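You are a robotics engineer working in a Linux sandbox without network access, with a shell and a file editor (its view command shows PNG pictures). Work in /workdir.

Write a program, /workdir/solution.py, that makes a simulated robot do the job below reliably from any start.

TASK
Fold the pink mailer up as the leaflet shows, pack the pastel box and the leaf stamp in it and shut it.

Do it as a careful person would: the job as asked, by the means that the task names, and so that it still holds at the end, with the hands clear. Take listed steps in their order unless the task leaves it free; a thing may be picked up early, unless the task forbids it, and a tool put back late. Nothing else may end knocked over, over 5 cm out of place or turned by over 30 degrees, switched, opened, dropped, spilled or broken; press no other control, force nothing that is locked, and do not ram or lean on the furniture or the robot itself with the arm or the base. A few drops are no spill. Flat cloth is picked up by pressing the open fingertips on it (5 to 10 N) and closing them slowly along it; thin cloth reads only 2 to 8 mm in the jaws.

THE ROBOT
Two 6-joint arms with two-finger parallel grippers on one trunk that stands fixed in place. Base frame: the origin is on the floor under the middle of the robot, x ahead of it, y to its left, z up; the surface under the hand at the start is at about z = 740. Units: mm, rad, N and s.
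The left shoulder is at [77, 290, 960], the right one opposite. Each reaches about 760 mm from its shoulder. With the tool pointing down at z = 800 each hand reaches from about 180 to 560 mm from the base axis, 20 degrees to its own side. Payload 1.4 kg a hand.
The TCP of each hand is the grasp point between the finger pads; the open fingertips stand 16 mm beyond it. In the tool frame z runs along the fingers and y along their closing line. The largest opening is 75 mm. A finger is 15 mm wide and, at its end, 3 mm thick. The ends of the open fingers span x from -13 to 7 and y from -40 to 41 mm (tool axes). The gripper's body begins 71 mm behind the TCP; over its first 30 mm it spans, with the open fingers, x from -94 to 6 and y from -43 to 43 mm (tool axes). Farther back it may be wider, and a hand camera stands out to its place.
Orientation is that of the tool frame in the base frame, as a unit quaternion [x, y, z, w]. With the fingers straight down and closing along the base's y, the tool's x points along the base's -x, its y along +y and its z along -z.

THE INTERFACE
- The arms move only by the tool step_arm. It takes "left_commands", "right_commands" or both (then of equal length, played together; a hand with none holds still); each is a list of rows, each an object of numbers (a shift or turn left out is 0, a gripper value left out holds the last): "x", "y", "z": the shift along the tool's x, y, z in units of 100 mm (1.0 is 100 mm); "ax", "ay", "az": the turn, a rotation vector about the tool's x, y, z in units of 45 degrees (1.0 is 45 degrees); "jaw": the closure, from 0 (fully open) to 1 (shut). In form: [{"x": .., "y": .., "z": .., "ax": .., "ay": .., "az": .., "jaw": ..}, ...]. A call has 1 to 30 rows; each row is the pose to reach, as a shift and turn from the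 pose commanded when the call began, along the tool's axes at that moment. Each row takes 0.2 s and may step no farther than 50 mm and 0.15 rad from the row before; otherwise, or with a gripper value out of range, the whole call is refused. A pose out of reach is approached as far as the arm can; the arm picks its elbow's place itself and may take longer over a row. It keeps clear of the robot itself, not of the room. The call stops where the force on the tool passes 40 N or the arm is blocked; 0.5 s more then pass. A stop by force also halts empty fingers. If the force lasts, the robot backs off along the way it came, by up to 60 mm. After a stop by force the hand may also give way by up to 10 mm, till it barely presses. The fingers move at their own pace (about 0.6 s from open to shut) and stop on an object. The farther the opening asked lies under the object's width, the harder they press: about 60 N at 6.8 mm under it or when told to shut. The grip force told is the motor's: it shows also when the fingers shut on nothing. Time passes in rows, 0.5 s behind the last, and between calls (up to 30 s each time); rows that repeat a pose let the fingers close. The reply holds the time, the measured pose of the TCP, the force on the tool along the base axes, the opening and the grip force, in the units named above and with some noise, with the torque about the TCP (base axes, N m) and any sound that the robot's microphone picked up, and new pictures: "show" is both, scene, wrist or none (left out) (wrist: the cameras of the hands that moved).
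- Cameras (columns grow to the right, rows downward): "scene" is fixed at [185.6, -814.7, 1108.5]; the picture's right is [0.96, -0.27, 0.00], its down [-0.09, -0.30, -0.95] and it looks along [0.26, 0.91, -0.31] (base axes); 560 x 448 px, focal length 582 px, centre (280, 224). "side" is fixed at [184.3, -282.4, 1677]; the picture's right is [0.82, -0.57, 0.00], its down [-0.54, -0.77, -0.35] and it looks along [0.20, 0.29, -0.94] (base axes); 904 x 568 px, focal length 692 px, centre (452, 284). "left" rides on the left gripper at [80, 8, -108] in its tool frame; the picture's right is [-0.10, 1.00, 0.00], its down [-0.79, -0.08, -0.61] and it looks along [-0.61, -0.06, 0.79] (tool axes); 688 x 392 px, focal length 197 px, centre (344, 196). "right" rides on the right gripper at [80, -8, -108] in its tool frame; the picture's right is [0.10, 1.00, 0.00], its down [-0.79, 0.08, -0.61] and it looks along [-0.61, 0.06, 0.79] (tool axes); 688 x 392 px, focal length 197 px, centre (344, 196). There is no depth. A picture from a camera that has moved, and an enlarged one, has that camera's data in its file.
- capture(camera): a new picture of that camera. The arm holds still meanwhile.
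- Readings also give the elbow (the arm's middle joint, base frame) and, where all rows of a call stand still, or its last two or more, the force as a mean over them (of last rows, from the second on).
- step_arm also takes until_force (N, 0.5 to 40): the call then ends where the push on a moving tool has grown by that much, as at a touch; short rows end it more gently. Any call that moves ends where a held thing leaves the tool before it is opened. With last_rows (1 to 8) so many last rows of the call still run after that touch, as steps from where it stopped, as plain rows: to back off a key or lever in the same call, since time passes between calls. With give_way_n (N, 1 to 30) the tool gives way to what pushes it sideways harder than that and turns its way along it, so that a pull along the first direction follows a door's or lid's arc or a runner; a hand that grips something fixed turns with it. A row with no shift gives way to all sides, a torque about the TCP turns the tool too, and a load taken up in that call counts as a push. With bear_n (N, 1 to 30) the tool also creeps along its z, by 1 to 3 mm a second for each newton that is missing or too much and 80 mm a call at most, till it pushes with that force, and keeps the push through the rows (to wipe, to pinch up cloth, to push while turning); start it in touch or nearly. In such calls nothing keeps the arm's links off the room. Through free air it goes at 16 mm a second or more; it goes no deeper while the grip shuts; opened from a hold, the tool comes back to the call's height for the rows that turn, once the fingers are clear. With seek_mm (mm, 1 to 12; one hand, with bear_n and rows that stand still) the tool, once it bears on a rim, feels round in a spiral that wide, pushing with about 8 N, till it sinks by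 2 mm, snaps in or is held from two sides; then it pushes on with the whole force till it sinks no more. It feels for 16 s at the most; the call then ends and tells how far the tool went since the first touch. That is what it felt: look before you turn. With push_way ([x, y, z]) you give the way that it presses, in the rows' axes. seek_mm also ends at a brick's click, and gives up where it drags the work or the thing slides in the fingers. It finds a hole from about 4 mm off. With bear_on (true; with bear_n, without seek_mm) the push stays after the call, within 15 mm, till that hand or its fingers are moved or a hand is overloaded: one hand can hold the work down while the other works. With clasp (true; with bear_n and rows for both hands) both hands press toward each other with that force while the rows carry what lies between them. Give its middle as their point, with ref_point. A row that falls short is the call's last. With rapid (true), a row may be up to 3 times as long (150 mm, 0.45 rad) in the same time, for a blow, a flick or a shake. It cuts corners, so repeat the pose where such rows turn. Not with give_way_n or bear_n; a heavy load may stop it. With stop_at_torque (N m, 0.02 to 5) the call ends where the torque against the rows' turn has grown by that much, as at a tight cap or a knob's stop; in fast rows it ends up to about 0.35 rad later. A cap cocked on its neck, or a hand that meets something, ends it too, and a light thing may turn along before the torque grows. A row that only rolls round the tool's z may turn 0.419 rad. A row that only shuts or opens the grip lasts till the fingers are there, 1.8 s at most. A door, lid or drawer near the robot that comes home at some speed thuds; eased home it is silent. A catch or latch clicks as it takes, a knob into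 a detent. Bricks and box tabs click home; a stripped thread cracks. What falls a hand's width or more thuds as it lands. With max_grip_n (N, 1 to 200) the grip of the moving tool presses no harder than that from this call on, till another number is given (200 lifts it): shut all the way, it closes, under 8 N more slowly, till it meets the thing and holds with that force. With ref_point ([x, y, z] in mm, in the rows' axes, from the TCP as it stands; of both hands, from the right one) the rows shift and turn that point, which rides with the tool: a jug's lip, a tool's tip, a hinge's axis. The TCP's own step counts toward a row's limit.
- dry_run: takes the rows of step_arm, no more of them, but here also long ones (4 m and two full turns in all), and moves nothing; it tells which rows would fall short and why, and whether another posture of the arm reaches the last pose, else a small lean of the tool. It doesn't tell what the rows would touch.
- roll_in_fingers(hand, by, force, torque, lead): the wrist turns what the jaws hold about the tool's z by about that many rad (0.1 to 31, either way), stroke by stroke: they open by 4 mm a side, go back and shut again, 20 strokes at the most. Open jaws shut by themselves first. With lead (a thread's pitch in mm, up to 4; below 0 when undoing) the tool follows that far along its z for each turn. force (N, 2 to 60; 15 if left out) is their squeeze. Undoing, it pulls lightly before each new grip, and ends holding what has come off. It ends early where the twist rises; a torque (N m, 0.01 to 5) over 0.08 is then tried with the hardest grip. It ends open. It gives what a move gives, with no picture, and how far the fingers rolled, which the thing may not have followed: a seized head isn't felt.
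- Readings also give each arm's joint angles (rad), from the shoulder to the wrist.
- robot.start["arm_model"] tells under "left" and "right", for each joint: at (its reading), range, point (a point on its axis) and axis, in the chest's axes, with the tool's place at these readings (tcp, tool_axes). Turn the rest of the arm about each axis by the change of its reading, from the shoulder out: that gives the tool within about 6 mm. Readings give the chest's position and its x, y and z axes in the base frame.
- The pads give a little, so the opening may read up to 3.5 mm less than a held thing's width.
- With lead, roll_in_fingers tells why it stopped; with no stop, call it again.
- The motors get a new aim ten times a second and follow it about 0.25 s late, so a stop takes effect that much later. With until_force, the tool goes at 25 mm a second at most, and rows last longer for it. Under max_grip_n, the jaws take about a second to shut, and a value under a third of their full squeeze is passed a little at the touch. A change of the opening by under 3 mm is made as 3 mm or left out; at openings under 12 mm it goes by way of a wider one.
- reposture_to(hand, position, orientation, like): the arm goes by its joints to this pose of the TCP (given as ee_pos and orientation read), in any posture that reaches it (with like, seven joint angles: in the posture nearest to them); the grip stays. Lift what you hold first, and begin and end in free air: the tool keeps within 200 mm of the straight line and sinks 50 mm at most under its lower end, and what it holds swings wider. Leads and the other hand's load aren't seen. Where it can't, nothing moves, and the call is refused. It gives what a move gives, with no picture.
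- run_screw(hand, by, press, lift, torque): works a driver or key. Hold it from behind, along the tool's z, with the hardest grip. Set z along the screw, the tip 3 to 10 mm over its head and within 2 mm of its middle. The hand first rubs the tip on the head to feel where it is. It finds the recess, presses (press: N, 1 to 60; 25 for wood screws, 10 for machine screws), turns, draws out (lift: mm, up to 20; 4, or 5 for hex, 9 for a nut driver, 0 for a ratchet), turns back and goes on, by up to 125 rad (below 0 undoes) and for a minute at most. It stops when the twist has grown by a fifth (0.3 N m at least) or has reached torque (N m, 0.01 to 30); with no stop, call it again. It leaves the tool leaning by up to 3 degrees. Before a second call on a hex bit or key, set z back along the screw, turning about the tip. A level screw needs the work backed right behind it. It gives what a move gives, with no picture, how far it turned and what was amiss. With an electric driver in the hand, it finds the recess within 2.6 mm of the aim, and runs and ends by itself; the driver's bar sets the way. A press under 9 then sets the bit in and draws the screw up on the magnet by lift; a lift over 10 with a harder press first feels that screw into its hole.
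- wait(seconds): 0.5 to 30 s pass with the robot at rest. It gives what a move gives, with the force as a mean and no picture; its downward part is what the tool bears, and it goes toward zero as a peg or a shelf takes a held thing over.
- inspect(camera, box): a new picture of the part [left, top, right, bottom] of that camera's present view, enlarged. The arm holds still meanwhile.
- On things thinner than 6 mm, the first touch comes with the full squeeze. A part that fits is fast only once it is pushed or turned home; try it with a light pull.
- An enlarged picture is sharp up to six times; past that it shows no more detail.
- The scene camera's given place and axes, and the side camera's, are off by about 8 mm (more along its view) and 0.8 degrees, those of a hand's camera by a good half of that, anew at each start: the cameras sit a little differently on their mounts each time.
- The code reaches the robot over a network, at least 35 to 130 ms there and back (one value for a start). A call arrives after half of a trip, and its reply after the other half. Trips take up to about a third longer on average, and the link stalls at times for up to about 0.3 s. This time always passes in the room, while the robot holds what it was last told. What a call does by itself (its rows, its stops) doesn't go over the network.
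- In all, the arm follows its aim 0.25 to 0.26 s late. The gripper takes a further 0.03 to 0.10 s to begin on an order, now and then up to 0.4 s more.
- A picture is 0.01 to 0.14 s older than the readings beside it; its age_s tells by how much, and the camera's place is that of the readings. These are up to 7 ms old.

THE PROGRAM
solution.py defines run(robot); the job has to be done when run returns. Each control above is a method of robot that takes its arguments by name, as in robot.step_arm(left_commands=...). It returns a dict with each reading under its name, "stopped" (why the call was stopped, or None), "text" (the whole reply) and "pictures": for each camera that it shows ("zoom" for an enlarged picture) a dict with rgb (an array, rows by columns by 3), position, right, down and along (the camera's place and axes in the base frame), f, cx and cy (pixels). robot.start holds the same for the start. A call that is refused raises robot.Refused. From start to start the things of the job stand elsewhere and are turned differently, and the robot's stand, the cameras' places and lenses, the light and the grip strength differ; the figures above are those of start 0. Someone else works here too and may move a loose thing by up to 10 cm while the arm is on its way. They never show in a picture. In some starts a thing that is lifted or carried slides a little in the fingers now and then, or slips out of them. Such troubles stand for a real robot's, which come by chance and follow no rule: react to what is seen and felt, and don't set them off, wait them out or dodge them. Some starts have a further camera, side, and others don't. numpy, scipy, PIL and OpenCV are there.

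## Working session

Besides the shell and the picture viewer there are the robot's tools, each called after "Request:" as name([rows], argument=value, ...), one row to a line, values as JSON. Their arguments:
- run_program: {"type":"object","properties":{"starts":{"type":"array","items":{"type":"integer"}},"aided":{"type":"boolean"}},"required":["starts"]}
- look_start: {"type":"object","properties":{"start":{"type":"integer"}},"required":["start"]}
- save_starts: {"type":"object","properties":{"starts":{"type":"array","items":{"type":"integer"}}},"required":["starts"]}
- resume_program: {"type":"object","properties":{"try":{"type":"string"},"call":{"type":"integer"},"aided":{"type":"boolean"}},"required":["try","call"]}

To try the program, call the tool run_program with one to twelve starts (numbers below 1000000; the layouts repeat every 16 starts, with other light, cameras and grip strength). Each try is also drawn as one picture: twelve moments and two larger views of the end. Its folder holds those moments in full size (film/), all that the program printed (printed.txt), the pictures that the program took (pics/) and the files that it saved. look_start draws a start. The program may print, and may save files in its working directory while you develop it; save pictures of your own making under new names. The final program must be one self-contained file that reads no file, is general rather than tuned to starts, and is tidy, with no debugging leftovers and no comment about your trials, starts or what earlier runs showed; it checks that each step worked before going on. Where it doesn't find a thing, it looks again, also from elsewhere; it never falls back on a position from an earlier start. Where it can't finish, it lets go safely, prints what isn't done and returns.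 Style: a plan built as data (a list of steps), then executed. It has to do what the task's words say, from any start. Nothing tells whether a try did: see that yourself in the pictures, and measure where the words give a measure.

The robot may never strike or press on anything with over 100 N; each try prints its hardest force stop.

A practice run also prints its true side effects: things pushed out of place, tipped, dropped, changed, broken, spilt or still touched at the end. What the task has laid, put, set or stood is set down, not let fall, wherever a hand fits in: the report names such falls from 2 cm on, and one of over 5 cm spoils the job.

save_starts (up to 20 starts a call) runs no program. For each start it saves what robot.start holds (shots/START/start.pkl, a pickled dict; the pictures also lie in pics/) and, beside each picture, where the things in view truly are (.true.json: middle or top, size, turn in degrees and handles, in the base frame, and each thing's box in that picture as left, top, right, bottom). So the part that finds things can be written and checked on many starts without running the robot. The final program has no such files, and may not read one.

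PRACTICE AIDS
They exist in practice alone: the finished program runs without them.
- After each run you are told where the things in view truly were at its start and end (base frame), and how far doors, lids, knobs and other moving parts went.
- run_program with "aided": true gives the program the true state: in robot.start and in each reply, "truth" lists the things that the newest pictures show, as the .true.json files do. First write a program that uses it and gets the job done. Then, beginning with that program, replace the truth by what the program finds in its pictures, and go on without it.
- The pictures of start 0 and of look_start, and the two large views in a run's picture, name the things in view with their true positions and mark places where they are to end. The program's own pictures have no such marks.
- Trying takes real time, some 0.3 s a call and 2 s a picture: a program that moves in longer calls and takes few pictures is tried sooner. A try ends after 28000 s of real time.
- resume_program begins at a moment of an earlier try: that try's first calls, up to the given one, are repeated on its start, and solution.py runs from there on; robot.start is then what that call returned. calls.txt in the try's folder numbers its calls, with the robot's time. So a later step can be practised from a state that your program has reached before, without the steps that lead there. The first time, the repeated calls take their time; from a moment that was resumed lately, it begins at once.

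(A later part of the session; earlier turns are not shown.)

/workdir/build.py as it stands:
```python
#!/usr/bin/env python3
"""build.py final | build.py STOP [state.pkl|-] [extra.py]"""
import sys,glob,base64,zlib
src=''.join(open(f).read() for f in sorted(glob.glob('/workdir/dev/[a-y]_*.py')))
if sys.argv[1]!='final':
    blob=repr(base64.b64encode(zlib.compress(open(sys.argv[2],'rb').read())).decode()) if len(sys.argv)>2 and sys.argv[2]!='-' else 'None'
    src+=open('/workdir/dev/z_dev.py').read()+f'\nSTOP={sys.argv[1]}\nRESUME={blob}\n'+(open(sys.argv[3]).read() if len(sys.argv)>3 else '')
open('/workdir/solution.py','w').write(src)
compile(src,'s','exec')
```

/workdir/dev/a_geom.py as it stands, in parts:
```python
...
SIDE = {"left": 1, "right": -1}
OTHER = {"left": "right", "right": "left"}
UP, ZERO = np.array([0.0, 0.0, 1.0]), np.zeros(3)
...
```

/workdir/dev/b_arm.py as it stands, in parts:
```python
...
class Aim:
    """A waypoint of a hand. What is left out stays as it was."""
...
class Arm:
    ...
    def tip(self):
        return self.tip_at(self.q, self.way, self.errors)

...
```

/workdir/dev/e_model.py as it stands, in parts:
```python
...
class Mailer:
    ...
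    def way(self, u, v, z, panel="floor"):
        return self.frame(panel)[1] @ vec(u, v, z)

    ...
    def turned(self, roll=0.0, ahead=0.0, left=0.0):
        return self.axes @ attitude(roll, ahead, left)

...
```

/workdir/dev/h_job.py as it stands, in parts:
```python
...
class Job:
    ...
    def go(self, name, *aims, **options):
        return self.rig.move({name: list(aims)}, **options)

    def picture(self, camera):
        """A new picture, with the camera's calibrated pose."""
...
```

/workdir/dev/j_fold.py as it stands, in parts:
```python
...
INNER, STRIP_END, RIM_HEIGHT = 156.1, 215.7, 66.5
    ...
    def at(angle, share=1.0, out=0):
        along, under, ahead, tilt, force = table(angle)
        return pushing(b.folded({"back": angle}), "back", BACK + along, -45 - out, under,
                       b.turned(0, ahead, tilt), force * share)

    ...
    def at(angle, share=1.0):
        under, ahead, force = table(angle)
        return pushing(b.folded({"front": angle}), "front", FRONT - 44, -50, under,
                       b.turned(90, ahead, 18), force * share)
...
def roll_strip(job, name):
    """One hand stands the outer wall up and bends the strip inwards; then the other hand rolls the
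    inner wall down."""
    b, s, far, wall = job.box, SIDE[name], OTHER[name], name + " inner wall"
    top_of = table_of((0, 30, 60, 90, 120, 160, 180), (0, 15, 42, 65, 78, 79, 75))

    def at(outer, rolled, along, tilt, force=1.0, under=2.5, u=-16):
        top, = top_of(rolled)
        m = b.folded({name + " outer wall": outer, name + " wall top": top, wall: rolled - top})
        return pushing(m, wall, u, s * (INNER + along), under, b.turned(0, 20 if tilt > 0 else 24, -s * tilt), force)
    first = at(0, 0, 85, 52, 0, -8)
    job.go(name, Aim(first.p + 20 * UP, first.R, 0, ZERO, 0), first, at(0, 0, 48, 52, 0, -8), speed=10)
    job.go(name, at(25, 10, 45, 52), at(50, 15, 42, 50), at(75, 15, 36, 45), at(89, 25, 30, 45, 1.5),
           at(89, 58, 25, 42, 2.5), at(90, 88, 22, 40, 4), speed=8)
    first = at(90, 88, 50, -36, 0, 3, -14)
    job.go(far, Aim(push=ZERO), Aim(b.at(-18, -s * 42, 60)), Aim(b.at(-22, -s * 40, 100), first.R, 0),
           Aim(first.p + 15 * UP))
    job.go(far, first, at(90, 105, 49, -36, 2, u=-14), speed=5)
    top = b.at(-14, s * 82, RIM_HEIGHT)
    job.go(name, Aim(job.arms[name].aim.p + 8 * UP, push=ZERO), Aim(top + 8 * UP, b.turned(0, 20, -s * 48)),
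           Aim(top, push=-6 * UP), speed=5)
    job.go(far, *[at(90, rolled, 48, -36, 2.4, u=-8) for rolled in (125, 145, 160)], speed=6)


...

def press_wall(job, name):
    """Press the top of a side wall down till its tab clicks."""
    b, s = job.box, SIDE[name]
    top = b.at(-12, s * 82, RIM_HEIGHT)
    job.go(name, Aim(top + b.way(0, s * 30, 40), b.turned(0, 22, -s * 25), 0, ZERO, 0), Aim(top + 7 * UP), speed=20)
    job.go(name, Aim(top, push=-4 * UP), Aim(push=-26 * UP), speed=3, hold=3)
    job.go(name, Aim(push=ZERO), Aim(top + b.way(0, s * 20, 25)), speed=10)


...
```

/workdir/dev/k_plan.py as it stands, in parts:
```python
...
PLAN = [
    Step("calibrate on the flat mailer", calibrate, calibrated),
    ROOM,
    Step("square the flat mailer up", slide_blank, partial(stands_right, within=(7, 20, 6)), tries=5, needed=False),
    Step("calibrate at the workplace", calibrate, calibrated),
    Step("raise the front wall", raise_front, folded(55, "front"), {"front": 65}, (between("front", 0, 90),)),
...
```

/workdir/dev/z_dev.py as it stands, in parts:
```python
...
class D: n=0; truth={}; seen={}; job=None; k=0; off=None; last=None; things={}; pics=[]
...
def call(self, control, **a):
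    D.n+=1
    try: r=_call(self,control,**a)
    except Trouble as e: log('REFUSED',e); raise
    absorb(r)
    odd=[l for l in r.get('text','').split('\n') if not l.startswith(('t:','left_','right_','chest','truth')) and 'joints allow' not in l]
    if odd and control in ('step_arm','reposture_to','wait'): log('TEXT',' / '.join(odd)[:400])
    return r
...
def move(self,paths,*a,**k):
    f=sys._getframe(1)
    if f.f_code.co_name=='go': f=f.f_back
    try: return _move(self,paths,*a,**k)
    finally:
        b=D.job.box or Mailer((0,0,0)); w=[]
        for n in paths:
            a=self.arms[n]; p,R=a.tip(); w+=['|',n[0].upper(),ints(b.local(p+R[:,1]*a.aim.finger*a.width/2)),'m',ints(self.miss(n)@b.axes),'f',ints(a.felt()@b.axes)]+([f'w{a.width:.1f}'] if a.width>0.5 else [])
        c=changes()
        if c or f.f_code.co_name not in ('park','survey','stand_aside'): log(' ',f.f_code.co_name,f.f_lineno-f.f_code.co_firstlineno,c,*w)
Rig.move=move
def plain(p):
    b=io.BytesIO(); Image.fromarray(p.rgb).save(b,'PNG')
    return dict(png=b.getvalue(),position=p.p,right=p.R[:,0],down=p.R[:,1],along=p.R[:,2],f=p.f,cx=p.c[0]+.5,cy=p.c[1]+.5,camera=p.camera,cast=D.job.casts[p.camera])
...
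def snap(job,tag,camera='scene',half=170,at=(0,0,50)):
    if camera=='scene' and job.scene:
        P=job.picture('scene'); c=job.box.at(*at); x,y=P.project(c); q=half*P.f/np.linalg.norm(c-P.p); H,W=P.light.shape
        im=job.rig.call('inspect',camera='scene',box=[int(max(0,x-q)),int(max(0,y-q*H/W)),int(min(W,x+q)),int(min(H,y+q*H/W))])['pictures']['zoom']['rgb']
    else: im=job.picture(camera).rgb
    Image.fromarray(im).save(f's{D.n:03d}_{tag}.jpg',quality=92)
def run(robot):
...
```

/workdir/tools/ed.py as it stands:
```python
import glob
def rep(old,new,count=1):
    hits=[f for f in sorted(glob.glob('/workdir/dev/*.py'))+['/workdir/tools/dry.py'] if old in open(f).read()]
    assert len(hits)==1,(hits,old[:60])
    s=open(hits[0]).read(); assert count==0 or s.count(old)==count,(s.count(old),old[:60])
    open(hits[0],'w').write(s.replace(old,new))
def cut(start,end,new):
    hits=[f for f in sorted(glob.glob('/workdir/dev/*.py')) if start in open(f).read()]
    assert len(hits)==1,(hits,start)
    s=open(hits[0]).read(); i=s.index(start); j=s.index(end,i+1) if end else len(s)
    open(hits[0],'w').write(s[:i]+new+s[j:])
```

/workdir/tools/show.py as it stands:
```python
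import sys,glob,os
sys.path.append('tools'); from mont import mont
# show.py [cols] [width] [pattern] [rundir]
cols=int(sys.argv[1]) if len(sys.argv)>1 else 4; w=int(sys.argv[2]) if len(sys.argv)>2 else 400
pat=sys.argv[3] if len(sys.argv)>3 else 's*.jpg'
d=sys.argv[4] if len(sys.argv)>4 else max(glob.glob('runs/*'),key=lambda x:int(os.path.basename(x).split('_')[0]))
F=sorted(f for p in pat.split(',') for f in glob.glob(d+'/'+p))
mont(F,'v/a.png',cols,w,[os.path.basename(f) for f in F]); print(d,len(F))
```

Request:
resume_program(try="065_start0", call=307, aided=true)

```text
start 0: the program ran to its end; ended at 1032 s after 131 calls; force stops 0; side effects: none; picture: runs/066_start0/film.png
truly, at the start (base frame, mm): pink mailer middle [389.0, -2.0, 741.0], turned -70.0 degrees; pastel box middle [403.0, 214.0, 749.0], turned 124.0 degrees; pink mailer inside top [392.0, 0.0, 743.0], turned -70.0 degrees; leaf stamp middle [378.0, -318.0, 749.0], turned -18.0 degrees; pink mailer right front ear middle [350.0, -130.0, 741.0], turned to -0.0 degrees (shut 90.0, open 0.0); pink mailer right wall top middle [441.0, -145.0, 741.0], turned to -0.0 degrees (shut 90.0, open 0.0); pink mailer right outer wall middle [430.0, -113.0, 741.0], turned to -0.0 degrees (shut 90.0, open 0.0); pink mailer right inner wall middle [453.0, -176.0, 741.0], turned to -0.0 degrees (shut 90.0, open 0.0); pink mailer left wall top middle [336.0, 142.0, 741.0], turned to 0.0 degrees (shut 90.0, open 0.0); pink mailer left outer wall middle [348.0, 110.0, 741.0], turned to -0.0 degrees (shut 90.0, open 0.0); pink mailer left inner wall middle [325.0, 173.0, 741.0], turned to 0.0 degrees (shut 90.0, open 0.0); pink mailer left front ear middle [276.0, 72.0, 741.0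], turned to -0.0 degrees (shut 90.0, open 0.0); pink mailer front wall middle [312.0, -30.0, 741.0], turned to 0.0 degrees (shut 90.0, open 0.0); pink mailer right back ear middle [501.0, -75.0, 741.0], turned to 0.0 degrees (shut 90.0, open 0.0); pink mailer left back ear middle [427.0, 127.0, 741.0], turned to 0.0 degrees (shut 90.0, open 0.0); pink mailer back wall middle [466.0, 27.0, 741.0], turned to -0.0 degrees (shut 90.0, open 0.0)
truly, at the end (base frame, mm): pink mailer middle [385.0, 61.0, 741.0], turned -96.0 degrees; pastel box middle [518.0, 267.0, 749.0], turned 90.0 degrees; pink mailer inside top [389.0, 61.0, 743.0], turned -96.0 degrees; leaf stamp middle [376.0, -355.0, 749.0], turned 1.0 degrees; pink mailer left wall top middle [399.0, 195.0, 785.0], turned to 49.9 degrees (shut 90.0, open 0.0); pink mailer left inner wall middle [396.0, 169.0, 802.0], turned to 60.5 degrees (shut 90.0, open 0.0); pink mailer right lid wing middle [438.0, -44.0, 852.0], turned to 0.3 degrees (shut 90.0, open 0.0); pink mailer right inner wall middle [366.0, -123.0, 742.0], turned to -0.1 degrees (shut 90.0, open 0.0); pink mailer left lid wing middle [458.0, 154.0, 852.0], turned to 0.8 degrees (shut 90.0, open 0.0); pink mailer right wall top middle [369.0, -91.0, 742.0], turned to 0.6 degrees (shut 90.0, open 0.0); pink mailer left outer wall middle [397.0, 172.0, 762.0], turned to 40.6 degrees (shut 90.0, open 0.0); pink mailer left front ear middle [360.0, 150.0, 774.0], turned to 88.0 degrees (shut 90.0, open 0.0); pink mailer right outer wall middle [373.0, -57.0, 742.0], turned to 0.0 degrees (shut 90.0, open 0.0); pink mailer right front ear middle [343.0, -21.0, 774.0], turned to 87.2 degrees (shut 90.0, open 0.0); pink mailer right back ear middle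 [408.0, -28.0, 773.0], turned to 85.3 degrees (shut 90.0, open 0.0); pink mailer left back ear middle [426.0, 145.0, 773.0], turned to 84.6 degrees (shut 90.0, open 0.0)
truly, parts that move: pink mailer right front ear turns from 90 (shut) to 0 (open) degrees: -0 at the start, -27.8 to 156.9 on the way, 87.2 at the end; pink mailer right wall top turns from 90 (shut) to 0 (open) degrees: -0 at the start, -0.1 to 1.6 on the way, 0.6 at the end; pink mailer right outer wall turns from 90 (shut) to 0 (open) degrees: -0 at the start, -0.2 to 1.4 on the way, 0 at the end; pink mailer right inner wall turns from 90 (shut) to 0 (open) degrees: -0 at the start, -0.2 to -0 on the way, -0.1 at the end; pink mailer left wall top turns from 90 (shut) to 0 (open) degrees: 0 at the start, 0 to 92.2 on the way, 49.9 at the end; pink mailer left outer wall turns from 90 (shut) to 0 (open) degrees: -0 at the start, -0.2 to 90.4 on the way, 40.6 at the end; pink mailer left inner wall turns from 90 (shut) to 0 (open) degrees: 0 at the start, -0.1 to 108.7 on the way, 60.5 at the end; pink mailer left front ear turns from 90 (shut) to 0 (open) degrees: -0 at the start, -27.8 to 157.9 on the way, 88 at the end
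roll the left side wall over its ears: stopped in row 10 (right hand): the arm was blocked (hand on something outside); the commanded pose is now the measured one
roll the left side wall over its ears: stopped in row 10 (right hand): the arm was blocked (hand on something outside); the commanded pose is now the measured one
roll the left side wall over its ears: stopped in row 10 (right hand): the arm was blocked (hand on something outside); the commanded pose is now the measured one
roll the left side wall over its ears: stopped in row 10 (right hand): the arm was blocked (hand on something outside); the commanded pose is now the measured one
```

```bash
cd /workdir; cat runs/066_start0/log.txt | grep -vE 'let_go' | cut -c1-200 | sed -E 's/\[ +/[/g; s/  +/ /g' | head -70
```

```text
[307]686s STEP 12 square the front and back walls
[308] hold_strip 3 | R -7,-145,1 m -2,-4,-5 f 0,0,-19 w67.9
[309] square_walls 10 rt=2 | L 81,55,39 m -2,0,-2 f 0,0,0
[310] square_walls 11 M379,7,-2,0 B=93 | L 54,55,51 m -1,0,-1 f -4,0,-1
[311] square_walls 12 | L -1,190,99 m -1,0,-1 f 0,0,1
[312] square_walls 14 | L -87,66,33 m -2,1,0 f 0,-1,-1
[313] square_walls 15 M386,8,-5,1 F=93 | L -50,68,47 m 4,3,0 f 4,-1,-1
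[314] square_walls 16 F=88 B=88 | L -85,174,82 m 0,-1,0 f 0,3,4
[320] LOOK 389,5,-5 err [3.2 -4.4 0.3] F=88-0 B=88-0 lbe=85+4 rbe=86+7 1s
[320]729s STEP 13 make room
[321] hover_over 5 | L 75,253,71 m 1,-1,2 f 0,0,-1 w74.9
[322] FIND pastel box 485,252,90 err [5.4 -3.6] -0.8
[323] carry 4 | L 76,254,34 m 1,-1,0 f 0,0,0 w74.9
[328] carry 6 | L 75,255,9 m 0,0,0 f 0,0,0 w74.9
[329] carry 9 | L 75,255,9 m 0,0,0 f 0,0,0 w51.4
[330] carry 16 P479,256,755,91,0 | L 72,256,15 m -4,1,-4 f 0,0,2 w51.4
[331] carry 16 P518,267,758,90,0 | L 110,268,18 m -3,-1,-1 f 0,0,1 w51.4
[336] carry 18 P518,267,749,90,0 | L 112,268,9 m -1,-1,0 f 0,0,-2 w51.4
[337] carry 20 | L 114,269,39 m 1,-1,0 f 0,0,-1 w58.4
[338] hover_over 5 | L 112,270,70 m -1,0,1 f 0,0,0 w74.5
[339] FIND pastel box 524,264,89 err [5.7 -2.7] -0.5
[341] hover_over 5 | R 20,-366,70 m 0,0,1 f 0,0,-1 w74.9
[342] FIND leaf stamp 380,-361,0 err [4.3 -5.5] -0.8
[346] LOOK 390,5,-5 err [3.9 -4.1 0.3] lbe=85+4 rbe=86+6 1s
[346]766s STEP 14 roll the left side wall over its ears
[348] hold_floor 3 F=82 | R -8,-34,6 m -5,-1,-2 f 2,1,-17 w22.4
[349] lift_strip 9 | L -24,226,11 m 0,1,0 f 0,0,0 w60.2
[350] lift_strip 10 | L -29,227,1 m -4,1,0 f 0,0,-4 w60.2
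[351] lift_strip 11 | L -27,214,1 m -3,-2,1 f 0,-4,-3 w60.5
[353] lift_strip 12 lt=12 lo=33 li=11 | L -27,178,84 m -3,-6,-2 f 0,-2,0 w60.5
[354] lift_strip 13 lt=1 lo=13 li=1 | L -25,228,42 m -1,-2,3 f 0,0,0 w60.2
[355] roll_strip 11 | L -17,203,7 m -1,-1,-1 f -1,1,1
[356] roll_strip 12 lt=82 lo=90 li=12 lfe=90 lbe=90 B=86 | L -19,63,66 m -3,2,-4 f 0,0,-3
[357] roll_strip 15 lt=84 li=10 | R -14,32,87 m 0,-1,1 f 1,1,-1
[358] roll_strip 17 lt=90 li=16 | R -15,33,54 m -1,-1,-2 f 0,0,-1
[359] roll_strip 19 | L -20,83,66 m -6,1,-1 f 0,0,-6
[360] roll_strip 21 lt=92 li=69 F=84 | R -7,63,21 m 1,2,1 f 0,2,0
[361] seat_wall 5 M389,34,-6,0 lt=90 lo=88 li=44 | R -13,45,0 m -7,-5,-6 f 0,0,-18 w13.6
[362] seat_wall 7 lt=88 li=46 | L -33,76,73 m -1,0,-1 f -1,0,0
[363] seat_wall 8 M390,36,-6,0 lt=24 lo=84 li=109 | R -13,37,1 m -6,-14,-7 f 3,7,-28 w37.1
[364] seat_wall 9 lt=26 li=106 lfe=88 | L -36,83,53 m -4,7,-14 f 0,0,-22
[365] seat_wall 10 lt=63 lo=80 li=57 lbe=88 | R -16,37,-3 m -9,-13,-9 f 3,5,-25 w29.4
[366] seat_wall 11 | R -16,-39,102 m 2,1,2 f 0,-1,1
[367] seat_wall 13 lt=51 lo=52 li=60 lfe=86 lbe=85 | L -32,95,91 m 0,-1,-1 f 0,1,1
[372] LOOK 394,32,-6 err [3.5 -3.6 -0.1] F=85-0 B=85-0 lbe=85+4 lo=52-0 lt=51+0 li=60+6 rbe=85+5 2s
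[372]864s STEP 14 roll the left side wall over its ears
[374] hold_floor 3 | R -7,-36,5 m -4,-3,-3 f 1,1,-17 w22.8
[375] roll_strip 11 | L -18,204,8 m -2,-1,0 f 0,0,0
[376] roll_strip 12 lt=53 li=65 lfe=94 lbe=90 | L -23,64,67 m -7,3,-3 f 1,-2,-5
[377] roll_strip 15 | R -14,33,86 m 0,0,-1 f 1,1,-1
[378] roll_strip 17 | R -20,28,46 m -6,-6,-10 f 0,-1,1
[379] roll_strip 19 lo=47 lfe=91 lbe=88 | L -16,83,67 m -2,1,0 f 1,-1,-7
[380] roll_strip 21 | R -8,70,26 m 0,9,6 f 1,2,-1
[381] TEXT stops so far: 1 / stopped in row 10 (right hand): the arm was blocked (hand on something outside); the commanded pose is now the measured one
[381] seat_wall 5 lfe=88 lbe=85 | R -9,54,10 m -3,4,5 f 0,-1,-21 w14.3
[381] TROUBLE stopped in row 10 (right hand): the arm was blocked (hand on something outside); the commanded pose is now the measured one
[382] TEXT stops so far: 1
[383] TEXT stops so far: 1
[384] TEXT stops so far: 1
[384] park 12 lt=51 li=61 | L -46,196,131 m 0,0,1 f 0,0,0
[385] TEXT stops so far: 1
[388] LOOK 393,33,-6 err [3.4 -3.6 -0.3] F=84-0 B=85-0 lbe=85+4 lo=48-0 lt=51-0 li=61+7 2s
[388]919s STEP 14 roll the left side wall over its ears
[389] TEXT stops so far: 1
[390] TEXT stops so far: 1
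[390] hold_floor 3 F=81 | R -7,-35,6 m -4,-2,-2 f 1,1,-17 w23.4
[391] TEXT stops so far: 1
[391] roll_strip 11 | L -17,204,8 m -1,0,0 f 0,0,0
[392] TEXT stops so far: 1
[392] roll_strip 12 lt=54 li=65 lfe=95 | L -23,62,64 m -7,1,-6 f 0,1,-1
```

```bash
cd /workdir; grep -n "^def \|^class " old/dev1/z_dev.py | tr '\n' ' '; awk '/^def (roll|seat|hook|raise_side|side)/{p=1} /^def /&&!/^def (roll|seat|hook|raise_side|side)/{p=0} p' old/dev1/z_dev.py; ls ex | tail -8; cat ex/40* | head -40
```

```text
6:def log(*w): 9:def _call(self, control, **a): 18:def save(job, tag): 27:def load(robot, blob): 41:def truth_line(r,full=False): 52:def ints(x): return ','.join(f'{v:.0f}' for v in x).replace('-0','0') 53:def local(job, name): 55:def snap(job, tag, cam='scene', at=(0, 0, 40), half=150): 65:def run(robot): 73:def step(job,tag,moves,speed=3,**k): 81:def zoom(job,tag,name='right',box=(270,130,420,215)): 83:def fpose(p,R,op,sgn,F=None): 86:def flocal(job,name,sgn): 88:def way(job,*v): return placed(job.pose)[1]@vec(*v) 90:def lever(job,h,H,o,Lr,roll,angles,grip=8,press=20,d=11,pre=(0,0),tag='',speed=3,phi=3,release=True): 109:def sync(job,r=None): 121:def about(aim,point,axis,angle,turn=None): 125:def look(job): return job.box if DRY else sync(job) 126:def hold(job,h): 129:def unhold(job,h): 132:def ears(job,h): 149:def leave(job,h): 153:def hold_strip(job,h): 156:def hold_floor(job,h): 159:def rod(job,h,a,f=1): 162:def nudge(job,h): 172:def pinch_strip(job,h): 185:def lift_strip(job,h,C=4,top=42): 200:def roll_strip(job,h): 221:def seat(job,h): 234:def click(job,h): 243:def back_up(job): 267:def over_walls(job): 298:def side_wall(job,h): 304:def hold_front(job,h): 308:def unhold_front(job,h): 311:def wing(job,h): 328:def tuck(job,h): 345:def hold_top(job,h): 348:def close(job,h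): def roll_strip(job,h):
    g=job.rig; b=job.box; s=SIDE[h]; wall=h+' inner wall'; far=HAND[-s]
    def state(o,w):
        t=np.interp(w,[0,30,60,90,120,160,180],[0,15,42,65,78,79,75])
        return b.folded({h+' outer wall':o,h+' wall top':t,wall:w-t})
    def at(o,w,rho,lam,f=1,off=2.5,u=-16,ahead=20):
        m=state(o,w)
        return Aim(m.at(u,s*(156.1+rho),-off,wall),b.turned(0,ahead,-s*lam),0,m.way(0,0,f,wall),0)
    a=at(0,0,85,52,f=0,off=-8); c=at(0,0,48,52,f=0,off=-8)
    step(job,'hook',{h:[Aim(a.p+UP*20,a.R,0,Z,0),a,c]},speed=10)
    job.box=state(90,90)
    step(job,'raise',{h:[at(*x) for x in [(25,10,45,52),(50,15,42,50),(75,15,36,45),(89,25,30,45,1.5),(89,58,25,42,2.5),(90,88,22,40,4)]]},speed=8)
    a=at(90,88,50,-36,0,off=3,u=-14)
    g.move({far:[Aim(push=Z),Aim(b.at(-5,-s*40,60)),Aim(b.at(-14,-s*40,100),a.R,0),Aim(a.p+UP*15)]})
    step(job,'take',{far:[a,at(90,105,49,-36,2,u=-14)]},speed=5)
    R=b.turned(0,20,-s*48); top=b.at(-14,s*82,66.5)
    step(job,'cap',{h:[Aim(job.arms[h].aim.p+UP*8,push=Z),Aim(top+UP*8,R),Aim(top,push=-UP*6)]},speed=5)
    job.box=state(90,160)
    step(job,'w160',{far:[at(90,w,48,-36,2.4,u=-8) for w in (125,145,160)]},speed=6)
    save(job,'w160')
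    seat(job,h)
def seat(job,h):
    g=job.rig; b=job.box; s=SIDE[h]; far=HAND[-s]; top=b.at(-32,s*76,66.5)
    R=job.arms[far].aim.R; low=-np.sign(R[:,1]@b.way(0,s,0)); foot=b.at(-6,s*51,5.5)
    step(job,'foot',{far:[Aim(foot+UP*4,R,0,b.way(0,s*1,-1),low),Aim(foot,push=b.way(0,s*1,-6)),Aim(push=-UP*20)]},speed=4,hold=1)
    step(job,'ease',{h:[Aim(job.arms[h].aim.p+UP*8,push=Z),Aim(top+UP*7,b.turned(0,11,-s*58))]},speed=8)
    job.box=b.folded({h+' inner wall':100})
    step(job,f'gap',{far:[Aim(foot,gap=x) for x in (12,17,22,27,32,37,42)]},hold=2)
    step(job,'press',{h:[Aim(top,push=-UP*4),Aim(push=-UP*26)]},hold=1)
    w=job.arms[far].width
    step(job,'relax',{far:[Aim(gap=w-8)]},hold=5,max_grip_n=3)
    step(job,'foff',{far:[Aim(foot,gap=12),Aim(push=Z),Aim(gap=0,finger=0),Aim(b.at(-14,0,50)),Aim(b.at(-14,-s*40,100))]},speed=15,max_grip_n=200)
    job.box=b.folded({h+' wall top':78,h+' inner wall':101})
    step(job,'noff',{h:[Aim(push=Z),Aim(top+b.way(0,s*20,25))]},speed=10,hold=2)
def side_wall(job,h):
    g=job.rig; s=SIDE[h]; b=look(job)
    g.move({h:Aim(b.at(-15,s*220,120),b.turned(0,10,-s*25))})
    lift_strip(job,h); job.box=job.box.folded({h+' outer wall':14}); look(job)
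    roll_strip(job,h)
    leave(job,h); leave(job,HAND[-s]); look(job)
41.py
42.py
43.py
5.py
6.py
7.py
8.py
9.py
def experiment(job):
    g=job.rig; h='left' if g.n<200 else 'right'; b=look(job)
    seat(job,h)
    g.call('wait',seconds=5)
    click(job,h)
```

```bash
cd /workdir; cat > /tmp/e.py <<'E'
import sys; sys.path.append('/workdir/tools')
from ed import *
rep("""        for n in paths:
            a=self.arms[n]; p,R=a.tip()""","""        for n in (SIDE if f.f_code.co_name in BOTH else paths):
            a=self.arms[n]; p,R=a.tip()""")
rep("""f.f_lineno-f.f_code.co_firstlineno,c,*w)
""","""f.f_lineno-f.f_code.co_firstlineno,c,*w)
        for cam in SNAP.get(f.f_code.co_name,()): snap(D.job,f.f_code.co_name+str(f.f_lineno-f.f_code.co_firstlineno)+cam[0],cam)
SNAP={}; BOTH=set()
""")
rep("""    if odd and control""","""    odd=[l for l in odd if not l.startswith('stops so far')]
    if odd and control""")
rep("""    else: im=job.picture(camera).rgb
""","""    elif camera in SIDE: im=job.rig.call('inspect',camera=camera,box=[204,70,484,280])['pictures']['zoom']['rgb']
    else: im=job.picture(camera).rgb
""")
E
python3 /tmp/e.py; cat > /tmp/x.py <<'E'
BOTH={'roll_strip','seat_wall'}
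SNAP={'seat_wall':('right','left')}
for st in PLAN[14:]: st.tries=1
def seat_wall(job, name):
    b, s, far = job.box, SIDE[name], OTHER[name]
    top, foot = b.at(-32, s * 76, RIM_HEIGHT), b.at(-6, s * 50, 5.5)
    job.go(far, Aim())
    job.go(far, Aim(foot + 4 * UP, gap=14, push=b.way(0, s, -1), finger=-s), speed=4)
    job.go(far, Aim(foot, push=b.way(0, s, -6)), speed=4)
    job.go(far, Aim(push=-20 * UP), speed=4, hold=1)
    raise SystemError
E
./build.py 21 runs/065_start0/st_307_k12.pkl /tmp/x.py
```

```text
(no output)
```

Request:
resume_program(try="065_start0", call=307, aided=true)

```text
start 0: the program ran to its end; ended at 843 s after 76 calls; force stops 0; side effects: none; picture: runs/067_start0/film.png
truly, at the start (base frame, mm): pink mailer middle [389.0, -2.0, 741.0], turned -70.0 degrees; pastel box middle [403.0, 214.0, 749.0], turned 124.0 degrees; pink mailer inside top [392.0, 0.0, 743.0], turned -70.0 degrees; leaf stamp middle [378.0, -318.0, 749.0], turned -18.0 degrees; pink mailer right front ear middle [350.0, -130.0, 741.0], turned to -0.0 degrees (shut 90.0, open 0.0); pink mailer right wall top middle [441.0, -145.0, 741.0], turned to -0.0 degrees (shut 90.0, open 0.0); pink mailer right outer wall middle [430.0, -113.0, 741.0], turned to -0.0 degrees (shut 90.0, open 0.0); pink mailer right inner wall middle [453.0, -176.0, 741.0], turned to -0.0 degrees (shut 90.0, open 0.0); pink mailer left wall top middle [336.0, 142.0, 741.0], turned to 0.0 degrees (shut 90.0, open 0.0); pink mailer left outer wall middle [348.0, 110.0, 741.0], turned to -0.0 degrees (shut 90.0, open 0.0); pink mailer left inner wall middle [325.0, 173.0, 741.0], turned to 0.0 degrees (shut 90.0, open 0.0); pink mailer left front ear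 middle [276.0, 72.0, 741.0], turned to -0.0 degrees (shut 90.0, open 0.0); pink mailer front wall middle [312.0, -30.0, 741.0], turned to 0.0 degrees (shut 90.0, open 0.0); pink mailer right back ear middle [501.0, -75.0, 741.0], turned to 0.0 degrees (shut 90.0, open 0.0); pink mailer left back ear middle [427.0, 127.0, 741.0], turned to 0.0 degrees (shut 90.0, open 0.0); pink mailer back wall middle [466.0, 27.0, 741.0], turned to -0.0 degrees (shut 90.0, open 0.0)
truly, at the end (base frame, mm): pink mailer middle [391.0, 38.0, 741.0], turned -100.0 degrees; pastel box middle [518.0, 266.0, 749.0], turned 90.0 degrees; pink mailer inside top [395.0, 37.0, 743.0], turned -100.0 degrees; leaf stamp middle [376.0, -355.0, 749.0], turned 1.0 degrees; pink mailer right lid wing middle [436.0, -70.0, 852.0], turned to 0.3 degrees (shut 90.0, open 0.0); pink mailer left wall top middle [412.0, 161.0, 793.0], turned to 54.8 degrees (shut 90.0, open 0.0); pink mailer left inner wall middle [408.0, 138.0, 815.0], turned to 34.3 degrees (shut 90.0, open 0.0); pink mailer right inner wall middle [361.0, -145.0, 742.0], turned to 0.0 degrees (shut 90.0, open 0.0); pink mailer right wall top middle [366.0, -113.0, 742.0], turned to 1.0 degrees (shut 90.0, open 0.0); pink mailer left lid wing middle [468.0, 126.0, 852.0], turned to 1.0 degrees (shut 90.0, open 0.0); pink mailer left front ear middle [374.0, 128.0, 772.0], turned to 87.5 degrees (shut 90.0, open 0.0); pink mailer left outer wall middle [409.0, 144.0, 766.0], turned to 51.7 degrees (shut 90.0, open 0.0); pink mailer right back ear middle [408.0, -53.0, 773.0], turned to 85.4 degrees (shut 90.0, open 0.0); pink mailer right outer wall middle [372.0, -79.0, 742.0], turned to 0.0 degrees (shut 90.0, open 0.0); pink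 mailer right front ear middle [346.0, -41.0, 772.0], turned to 87.3 degrees (shut 90.0, open 0.0); pink mailer left back ear middle [437.0, 119.0, 773.0], turned to 84.7 degrees (shut 90.0, open 0.0)
truly, parts that move: pink mailer right front ear turns from 90 (shut) to 0 (open) degrees: -0 at the start, -0 to 87.6 on the way, 87.3 at the end; pink mailer right wall top turns from 90 (shut) to 0 (open) degrees: -0 at the start, -0 to 1.6 on the way, 1 at the end; pink mailer right outer wall turns from 90 (shut) to 0 (open) degrees: -0 at the start, -0.2 to 1.2 on the way, 0 at the end; pink mailer right inner wall turns from 90 (shut) to 0 (open) degrees: -0 at the start, -0 to -0 on the way, 0 at the end; pink mailer left wall top turns from 90 (shut) to 0 (open) degrees: 0 at the start, 0 to 93.9 on the way, 54.8 at the end; pink mailer left outer wall turns from 90 (shut) to 0 (open) degrees: -0 at the start, -0 to 90.4 on the way, 51.7 at the end; pink mailer left inner wall turns from 90 (shut) to 0 (open) degrees: 0 at the start, -0.1 to 67 on the way, 34.3 at the end; pink mailer left front ear turns from 90 (shut) to 0 (open) degrees: -0 at the start, -0 to 90.3 on the way, 87.5 at the end
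roll the left side wall over its ears: stopped in row 5 (right hand): the arm was blocked (hand on something outside); the commanded pose is now the measured one
```

```bash
cd /workdir; ./lg 'strip|seat'; python3 tools/show.py 4 400
```

```text
== runs/067_start0
[308] hold_strip 3 | R -7,-146,2 m -2,-5,-4 f 0,0,-20 w67.9
[349] lift_strip 9 | L -24,226,11 m 0,0,0 f 0,0,0 w60.2
[350] lift_strip 10 | L -28,226,1 m -4,0,1 f 0,0,-5 w60.2
[351] lift_strip 11 | L -29,218,0 m -5,2,0 f 1,-4,-4 w60.5
[353] lift_strip 12 lt=13 lo=32 li=12 | L -29,178,84 m -5,-5,-2 f 0,-2,0 w60.5
[354] lift_strip 13 lt=1 lo=12 li=1 | L -24,227,42 m 0,-4,3 f 0,0,0 w60.2
[355] roll_strip 11 | L -17,203,8 m -1,-1,0 f 0,0,0 | R -7,-35,6 m -4,-2,-2 f 2,1,-18 w22.4
[356] roll_strip 12 lt=84 lo=90 li=11 lfe=90 lbe=90 | L -20,62,65 m -4,2,-5 f 0,0,-2 | R -7,-35,6 m -4,-2,-2 f 2,1,-18 w22.4
[357] roll_strip 15 lt=88 li=9 | L -20,62,64 m -4,2,-6 f 0,1,-2 | R -15,31,86 m -1,-1,-1 f 1,1,-1
[358] roll_strip 17 lt=91 li=16 | L -19,65,62 m -3,5,-9 f -1,1,0 | R -17,33,52 m -3,-1,-3 f 0,-1,0
[359] roll_strip 19 | L -20,81,66 m -6,-1,-1 f 0,0,-6 | R -16,33,53 m -2,0,-3 f 0,-1,0
[360] roll_strip 21 lt=94 li=67 F=85 | L -19,82,65 m -5,0,-1 f 0,0,-7 | R -10,62,18 m -2,1,-2 f 1,3,-2
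[361] seat_wall 3 | L -19,82,65 m -5,0,-1 f 0,0,-7 | R -10,62,18 m -2,1,-2 f 1,3,-2
[364] seat_wall 4 M388,31,-9,0 lt=92 lo=88 li=50 | L -21,87,54 m -7,5,-12 f -1,0,-3 | R -8,54,11 m -2,4,2 f 0,-1,1 w13.6
[367] seat_wall 5 M391,36,-10,0 lt=78 lo=85 li=46 | L -20,88,53 m -6,6,-13 f -1,0,-3 | R -8,52,7 m -2,2,2 f 0,1,-5 w13.6
[370] seat_wall 6 M392,38,-10,0 lt=76 lbe=88 | L -19,87,55 m -5,5,-12 f -1,0,-4 | R -8,58,12 m -2,8,6 f 1,-1,-22 w13.6
runs/067_start0 8
```

View /workdir/v/a.png

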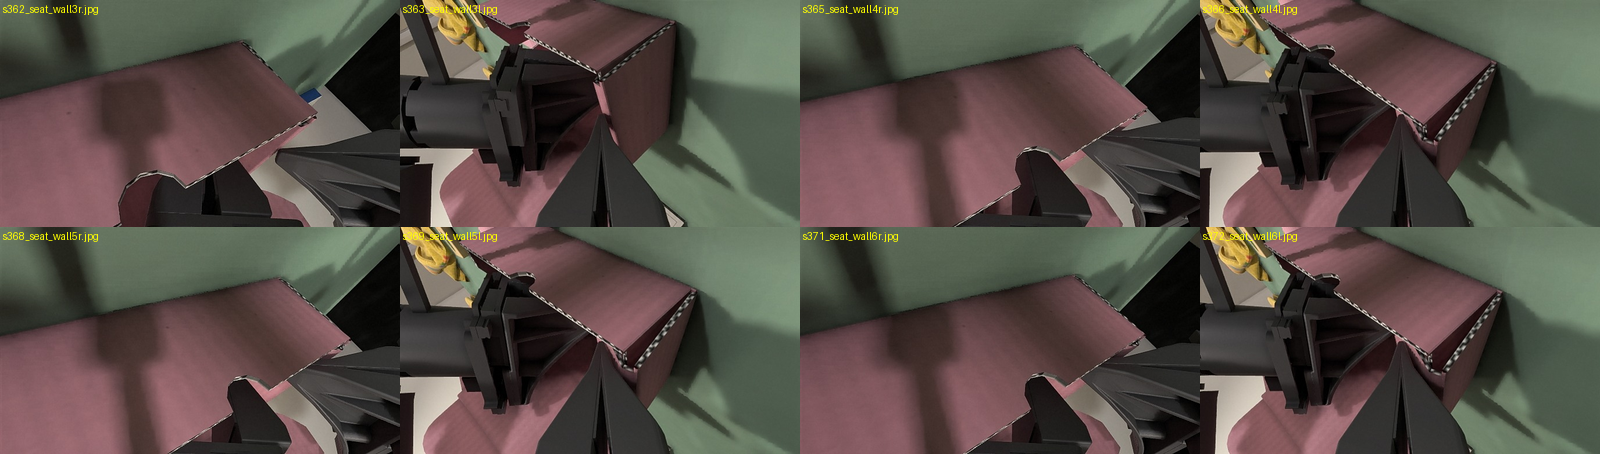

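```bash
cd /workdir; cat > /tmp/e.py <<'E'
import sys; sys.path.append('/workdir/tools')
from ed import *
cut("""    top = b.at(-14, s * 82, RIM_HEIGHT)
    job.go(name, Aim(job.arms[name].aim.p + 8 * UP""","""def press_wall""",'''    job.go(name, Aim(job.arms[name].aim.p + 9 * UP, push=ZERO), Aim(b.at(-14, s * 100, 75), b.turned(0, 20, -s * 48)),
           Aim(b.at(-14, s * 100, 52)), Aim(b.at(-14, s * 92, 52), push=b.way(0, -s * 1.5, 0)), speed=8)
    job.go(far, at(90, 122, 48, -36, 2.4, u=-8), at(90, 140, 48, -36, 2.4, u=-8),
           *[replace(at(90, rolled, 44, -36, 2.4, u=-8), gap=20, finger=s) for rolled in (145, 158)], speed=6)


def seat_wall(job, name):
    """The far hand stands one finger on the floor and opens, which pushes the inner wall home,
    while the near hand presses the wall's top so that the tab drops into its slot."""
    b, s, far = job.box, SIDE[name], OTHER[name]
    top, foot = b.at(-32, s * 77, RIM_HEIGHT), b.at(-6, s * 45, 5.5)
    job.go(far, Aim(foot + 3 * UP, finger=-s), Aim(foot, push=b.way(0, s, -6)), Aim(push=-20 * UP), speed=4, hold=1)
    job.go(name, Aim(b.at(-16, s * 101, 56), push=ZERO), Aim(b.at(-24, s * 100, 75)),
           Aim(top + 7 * UP, b.turned(0, 11, -s * 58)), speed=10)
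    job.go(far, *[Aim(foot, gap=gap) for gap in (24, 29, 34, 39, 44, 48)], speed=3, hold=2)
    job.go(name, Aim(top, push=-4 * UP), Aim(push=-26 * UP), speed=3, hold=1)
    job.go(far, Aim(gap=job.arms[far].width - 8), speed=3, hold=5, max_grip_n=3)
    job.go(far, Aim(foot, gap=12), Aim(push=ZERO), Aim(gap=0, finger=0), Aim(b.at(-14, 0, 50)),
           Aim(b.at(-18, -s * 40, 100)), speed=15, max_grip_n=200)
    job.go(name, Aim(push=ZERO), Aim(top + b.way(0, s * 20, 25)), speed=10)


''')
E
python3 /tmp/e.py; cat > /tmp/x.py <<'E'
BOTH={'roll_strip','seat_wall'}
for st in PLAN[14:16]: st.tries=2
E
./build.py 21 runs/065_start0/st_307_k12.pkl /tmp/x.py
```

```text
(no output)
```

Request:
resume_program(try="065_start0", call=307, aided=true)

```text
start 0: the program ran to its end; ended at 936 s after 100 calls; force stops 0; side effects: none; picture: runs/068_start0/film.png
truly, at the start (base frame, mm): pink mailer middle [389.0, -2.0, 741.0], turned -70.0 degrees; pastel box middle [403.0, 214.0, 749.0], turned 124.0 degrees; pink mailer inside top [392.0, 0.0, 743.0], turned -70.0 degrees; leaf stamp middle [378.0, -318.0, 749.0], turned -18.0 degrees; pink mailer right front ear middle [350.0, -130.0, 741.0], turned to -0.0 degrees (shut 90.0, open 0.0); pink mailer right wall top middle [441.0, -145.0, 741.0], turned to -0.0 degrees (shut 90.0, open 0.0); pink mailer right outer wall middle [430.0, -113.0, 741.0], turned to -0.0 degrees (shut 90.0, open 0.0); pink mailer right inner wall middle [453.0, -176.0, 741.0], turned to -0.0 degrees (shut 90.0, open 0.0); pink mailer left wall top middle [336.0, 142.0, 741.0], turned to 0.0 degrees (shut 90.0, open 0.0); pink mailer left outer wall middle [348.0, 110.0, 741.0], turned to -0.0 degrees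 (shut 90.0, open 0.0); pink mailer left inner wall middle [325.0, 173.0, 741.0], turned to 0.0 degrees (shut 90.0, open 0.0); pink mailer left front ear middle [276.0, 72.0, 741.0], turned to -0.0 degrees (shut 90.0, open 0.0); pink mailer front wall middle [312.0, -30.0, 741.0], turned to 0.0 degrees (shut 90.0, open 0.0); pink mailer right back ear middle [501.0, -75.0, 741.0], turned to 0.0 degrees (shut 90.0, open 0.0); pink mailer left back ear middle [427.0, 127.0, 741.0], turned to 0.0 degrees (shut 90.0, open 0.0); pink mailer back wall middle [466.0, 27.0, 741.0], turned to -0.0 degrees (shut 90.0, open 0.0)
truly, at the end (base frame, mm): pink mailer middle [393.0, 10.0, 741.0], turned -95.0 degrees; pastel box middle [516.0, 267.0, 749.0], turned 90.0 degrees; pink mailer inside top [397.0, 10.0, 743.0], turned -95.0 degrees; leaf stamp middle [376.0, -355.0, 749.0], turned 1.0 degrees; pink mailer right wall top middle [383.0, -114.0, 793.0], turned to 58.4 degrees (shut 90.0, open 0.0); pink mailer right lid wing middle [441.0, -93.0, 852.0], turned to 0.3 degrees (shut 90.0, open 0.0); pink mailer right inner wall middle [386.0, -84.0, 803.0], turned to 55.4 degrees (shut 90.0, open 0.0); pink mailer left lid wing middle [456.0, 105.0, 852.0], turned to 0.9 degrees (shut 90.0, open 0.0); pink mailer left wall top middle [400.0, 95.0, 802.0], turned to 93.3 degrees (shut 90.0, open 0.0); pink mailer right outer wall middle [385.0, -97.0, 766.0], turned to 51.9 degrees (shut 90.0, open 0.0); pink mailer left front ear middle [370.0, 97.0, 771.0], turned to 89.4 degrees (shut 90.0, open 0.0); pink mailer left outer wall middle [400.0, 98.0, 772.0], turned to 89.5 degrees (shut 90.0, open 0.0); pink mailer right front ear middle [357.0, -73.0, 771.0], turned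 to 87.7 degrees (shut 90.0, open 0.0); pink mailer left inner wall middle [400.0, 91.0, 772.0], turned to 86.0 degrees (shut 90.0, open 0.0); pink mailer right back ear middle [416.0, -78.0, 771.0], turned to 85.9 degrees (shut 90.0, open 0.0); pink mailer left back ear middle [430.0, 93.0, 771.0], turned to 89.4 degrees (shut 90.0, open 0.0)
truly, parts that move: pink mailer right front ear turns from 90 (shut) to 0 (open) degrees: -0 at the start, -0 to 90 on the way, 87.7 at the end; pink mailer right wall top turns from 90 (shut) to 0 (open) degrees: -0 at the start, -0 to 99.4 on the way, 58.4 at the end; pink mailer right outer wall turns from 90 (shut) to 0 (open) degrees: -0 at the start, -0.2 to 90.4 on the way, 51.9 at the end; pink mailer right inner wall turns from 90 (shut) to 0 (open) degrees: -0 at the start, -0.1 to 97.9 on the way, 55.4 at the end; pink mailer left wall top turns from 90 (shut) to 0 (open) degrees: 0 at the start, 0 to 95.2 on the way, 93.3 at the end; pink mailer left outer wall turns from 90 (shut) to 0 (open) degrees: -0 at the start, -0 to 90.3 on the way, 89.5 at the end; pink mailer left inner wall turns from 90 (shut) to 0 (open) degrees: 0 at the start, -0.1 to 107.7 on the way, 86 at the end; pink mailer left front ear turns from 90 (shut) to 0 (open) degrees: -0 at the start, -0 to 89.9 on the way, 89.4 at the end
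```

```bash
cd /workdir; ./lg . | awk '/STEP 14/,0' | grep -v 'lift_strip\|let_go' | head -90
```

```text
[346]110s STEP 14 roll the left side wall over its ears
[348] hold_floor 3 F=82 B=86 | R -9,-35,5 m -6,-2,-3 f 2,1,-18 w22.4
[355] roll_strip 11 | L -16,204,8 m 0,0,0 f 0,0,0 | R -8,-35,6 m -5,-2,-2 f 2,1,-18 w22.4
[356] roll_strip 12 lt=80 lo=90 li=12 lfe=90 lbe=90 | L -19,63,66 m -3,2,-4 f 0,0,-3 | R -8,-35,6 m -5,-2,-2 f 2,1,-18 w22.4
[357] roll_strip 15 lt=83 li=10 | L -20,62,65 m -4,2,-5 f 0,1,-2 | R -14,31,86 m 0,-1,-1 f 0,1,-1
[358] roll_strip 17 lt=90 li=16 | L -18,65,63 m -2,4,-7 f -1,1,-1 | R -15,33,55 m -1,0,-1 f 0,0,0
[359] roll_strip 18 lt=91 | L -16,91,52 m -2,-1,0 f -1,-1,0 | R -15,33,55 m -1,0,-1 f 0,0,0
[360] roll_strip 20 M388,7,-5,0 lt=94 li=67 F=84 | L -16,91,51 m -2,-1,-1 f -1,0,1 | R -10,61,23 m -2,0,-1 f 1,2,-1 w19.9
[361] seat_wall 5 | L -16,91,51 m -2,-1,-1 f -1,0,1 | R -11,37,0 m -5,-8,-6 f 1,1,-19 w19.2
[362] seat_wall 6 | L -33,76,74 m -1,-1,1 f 0,1,0 | R -11,38,0 m -5,-8,-6 f 1,2,-19 w19.2
[363] seat_wall 8 M389,10,-5,0 lt=72 li=108 | L -33,76,74 m -1,-1,1 f 0,1,0 | R -9,37,1 m -2,-9,-5 f 2,5,-25 w46.2
[364] TEXT heard: click
[364] seat_wall 9 lt=95 li=86 F=87 | L -36,79,57 m -4,2,-9 f 0,1,-23 | R -9,37,1 m -2,-8,-6 f 2,3,-23 w46.2
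[365] seat_wall 10 B=88 | L -36,79,58 m -4,2,-9 f 0,1,-23 | R -9,37,1 m -3,-8,-5 f 1,2,-21 w38.1
[366] seat_wall 11 | L -36,79,58 m -4,2,-9 f 0,1,-23 | R -18,-39,102 m 0,1,2 f 0,0,0
[367] seat_wall 13 | L -33,97,91 m -1,0,-1 f 0,1,0 | R -18,-40,101 m 0,0,1 f 0,0,0
[372] LOOK 393,7,-6 err [3.3 -3. -0.5] F=89-0 B=88-1 lo=90+1 lt=94-3 li=86+3 rbe=86+4 1s
[372]214s STEP 15 roll the right side wall over its ears
[374] hold_floor 3 M386,11,-4,0 | L -8,37,6 m -5,4,-2 f 1,-1,-17 w23.8
[381] roll_strip 11 | L -8,36,7 m -5,3,-1 f 1,-1,-18 w23.8 | R -16,-203,9 m 0,1,1 f 0,-1,0
[382] roll_strip 12 rfe=89 rt=80 ro=90 ri=11 rbe=89 | L -8,36,7 m -5,3,-1 f 1,-1,-18 w23.8 | R -16,-61,67 m 0,-1,-4 f 0,-1,-3
[383] roll_strip 15 rt=83 ri=9 | L -16,-31,86 m -2,1,-1 f 1,-1,-1 | R -16,-62,66 m 0,-1,-4 f -1,-1,-2
[384] roll_strip 17 rt=97 | L -16,-31,53 m -2,2,-3 f 0,0,-1 | R -18,-65,62 m -2,-5,-9 f 0,-1,-1
[385] roll_strip 18 M386,14,-3,0 | L -17,-32,53 m -3,1,-3 f -1,0,0 | R -14,-90,52 m 0,2,0 f 0,0,0
[386] roll_strip 20 M391,12,-5,0 rt=99 ri=59 | L -12,-60,24 m -4,2,-1 f 1,-3,-2 w19.9 | R -13,-90,52 m 1,2,0 f -1,0,1
[387] seat_wall 5 | L -14,-38,1 m -8,8,-5 f 1,-2,-20 w18.9 | R -12,-91,52 m 2,1,0 f -1,0,1
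[388] seat_wall 6 | L -15,-37,1 m -9,8,-6 f 1,-2,-20 w18.9 | R -32,-77,72 m 0,0,-1 f 0,-1,0
[389] seat_wall 8 M393,9,-5,0 rt=74 ri=98 | L -12,-34,2 m -5,11,-4 f 3,-6,-29 w46.2 | R -32,-77,72 m 0,0,-1 f 0,-1,0
[390] seat_wall 9 | L -11,-35,2 m -5,11,-4 f 3,-5,-28 w46.5 | R -36,-82,56 m -4,-5,-11 f 1,1,-24
[391] seat_wall 10 | L -14,-36,1 m -7,9,-5 f 2,-4,-25 w38.5 | R -36,-82,56 m -4,-5,-11 f 1,1,-24
[392] seat_wall 11 rt=77 ri=94 lt=93 | L -21,41,97 m -3,1,-3 f 0,0,1 | R -36,-83,55 m -4,-6,-11 f 1,1,-24
[393] seat_wall 13 | L -21,41,97 m -3,1,-3 f 0,0,1 | R -32,-96,92 m 0,1,0 f 1,0,1
[398] LOOK 396,4,-5 err [3.1 -4.7 -0.6] F=89-0 B=88-1 rfe=89-3 ro=89-0 rt=77+14 ri=94-5 1s
[398]311s STEP 15 roll the right side wall over its ears
[399] press_wall 4 | R -9,-80,76 m 3,2,2 f 0,0,-1
[400] press_wall 5 rt=79 ri=91 | R -19,-90,58 m -7,-8,-9 f 0,0,-23
[401] press_wall 6 rfe=88 rt=58 ro=52 ri=55 rbe=86 | R -12,-101,91 m 0,1,-1 f 0,-1,1
[405] LOOK 396,7,-5 err [3.2 -3.3 0.2] F=89-0 B=88-1 lw=1+3 rbe=86+4 ro=52-2 rt=58-8 ri=55+8 2s
[405] END FAILED 15 could not roll the right side wall over its ears
[407] FINAL M393,10,-5,0 P516,267,749,90,0 L376,-355,749,1,0 rfe=88 rt=58 ro=52 ri=55 lt=93 lo=90 li=86 lfe=89 F=89 rbe=86 lbe=89 B=88 lw=1 L=-1 rw=0 T=-0
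```

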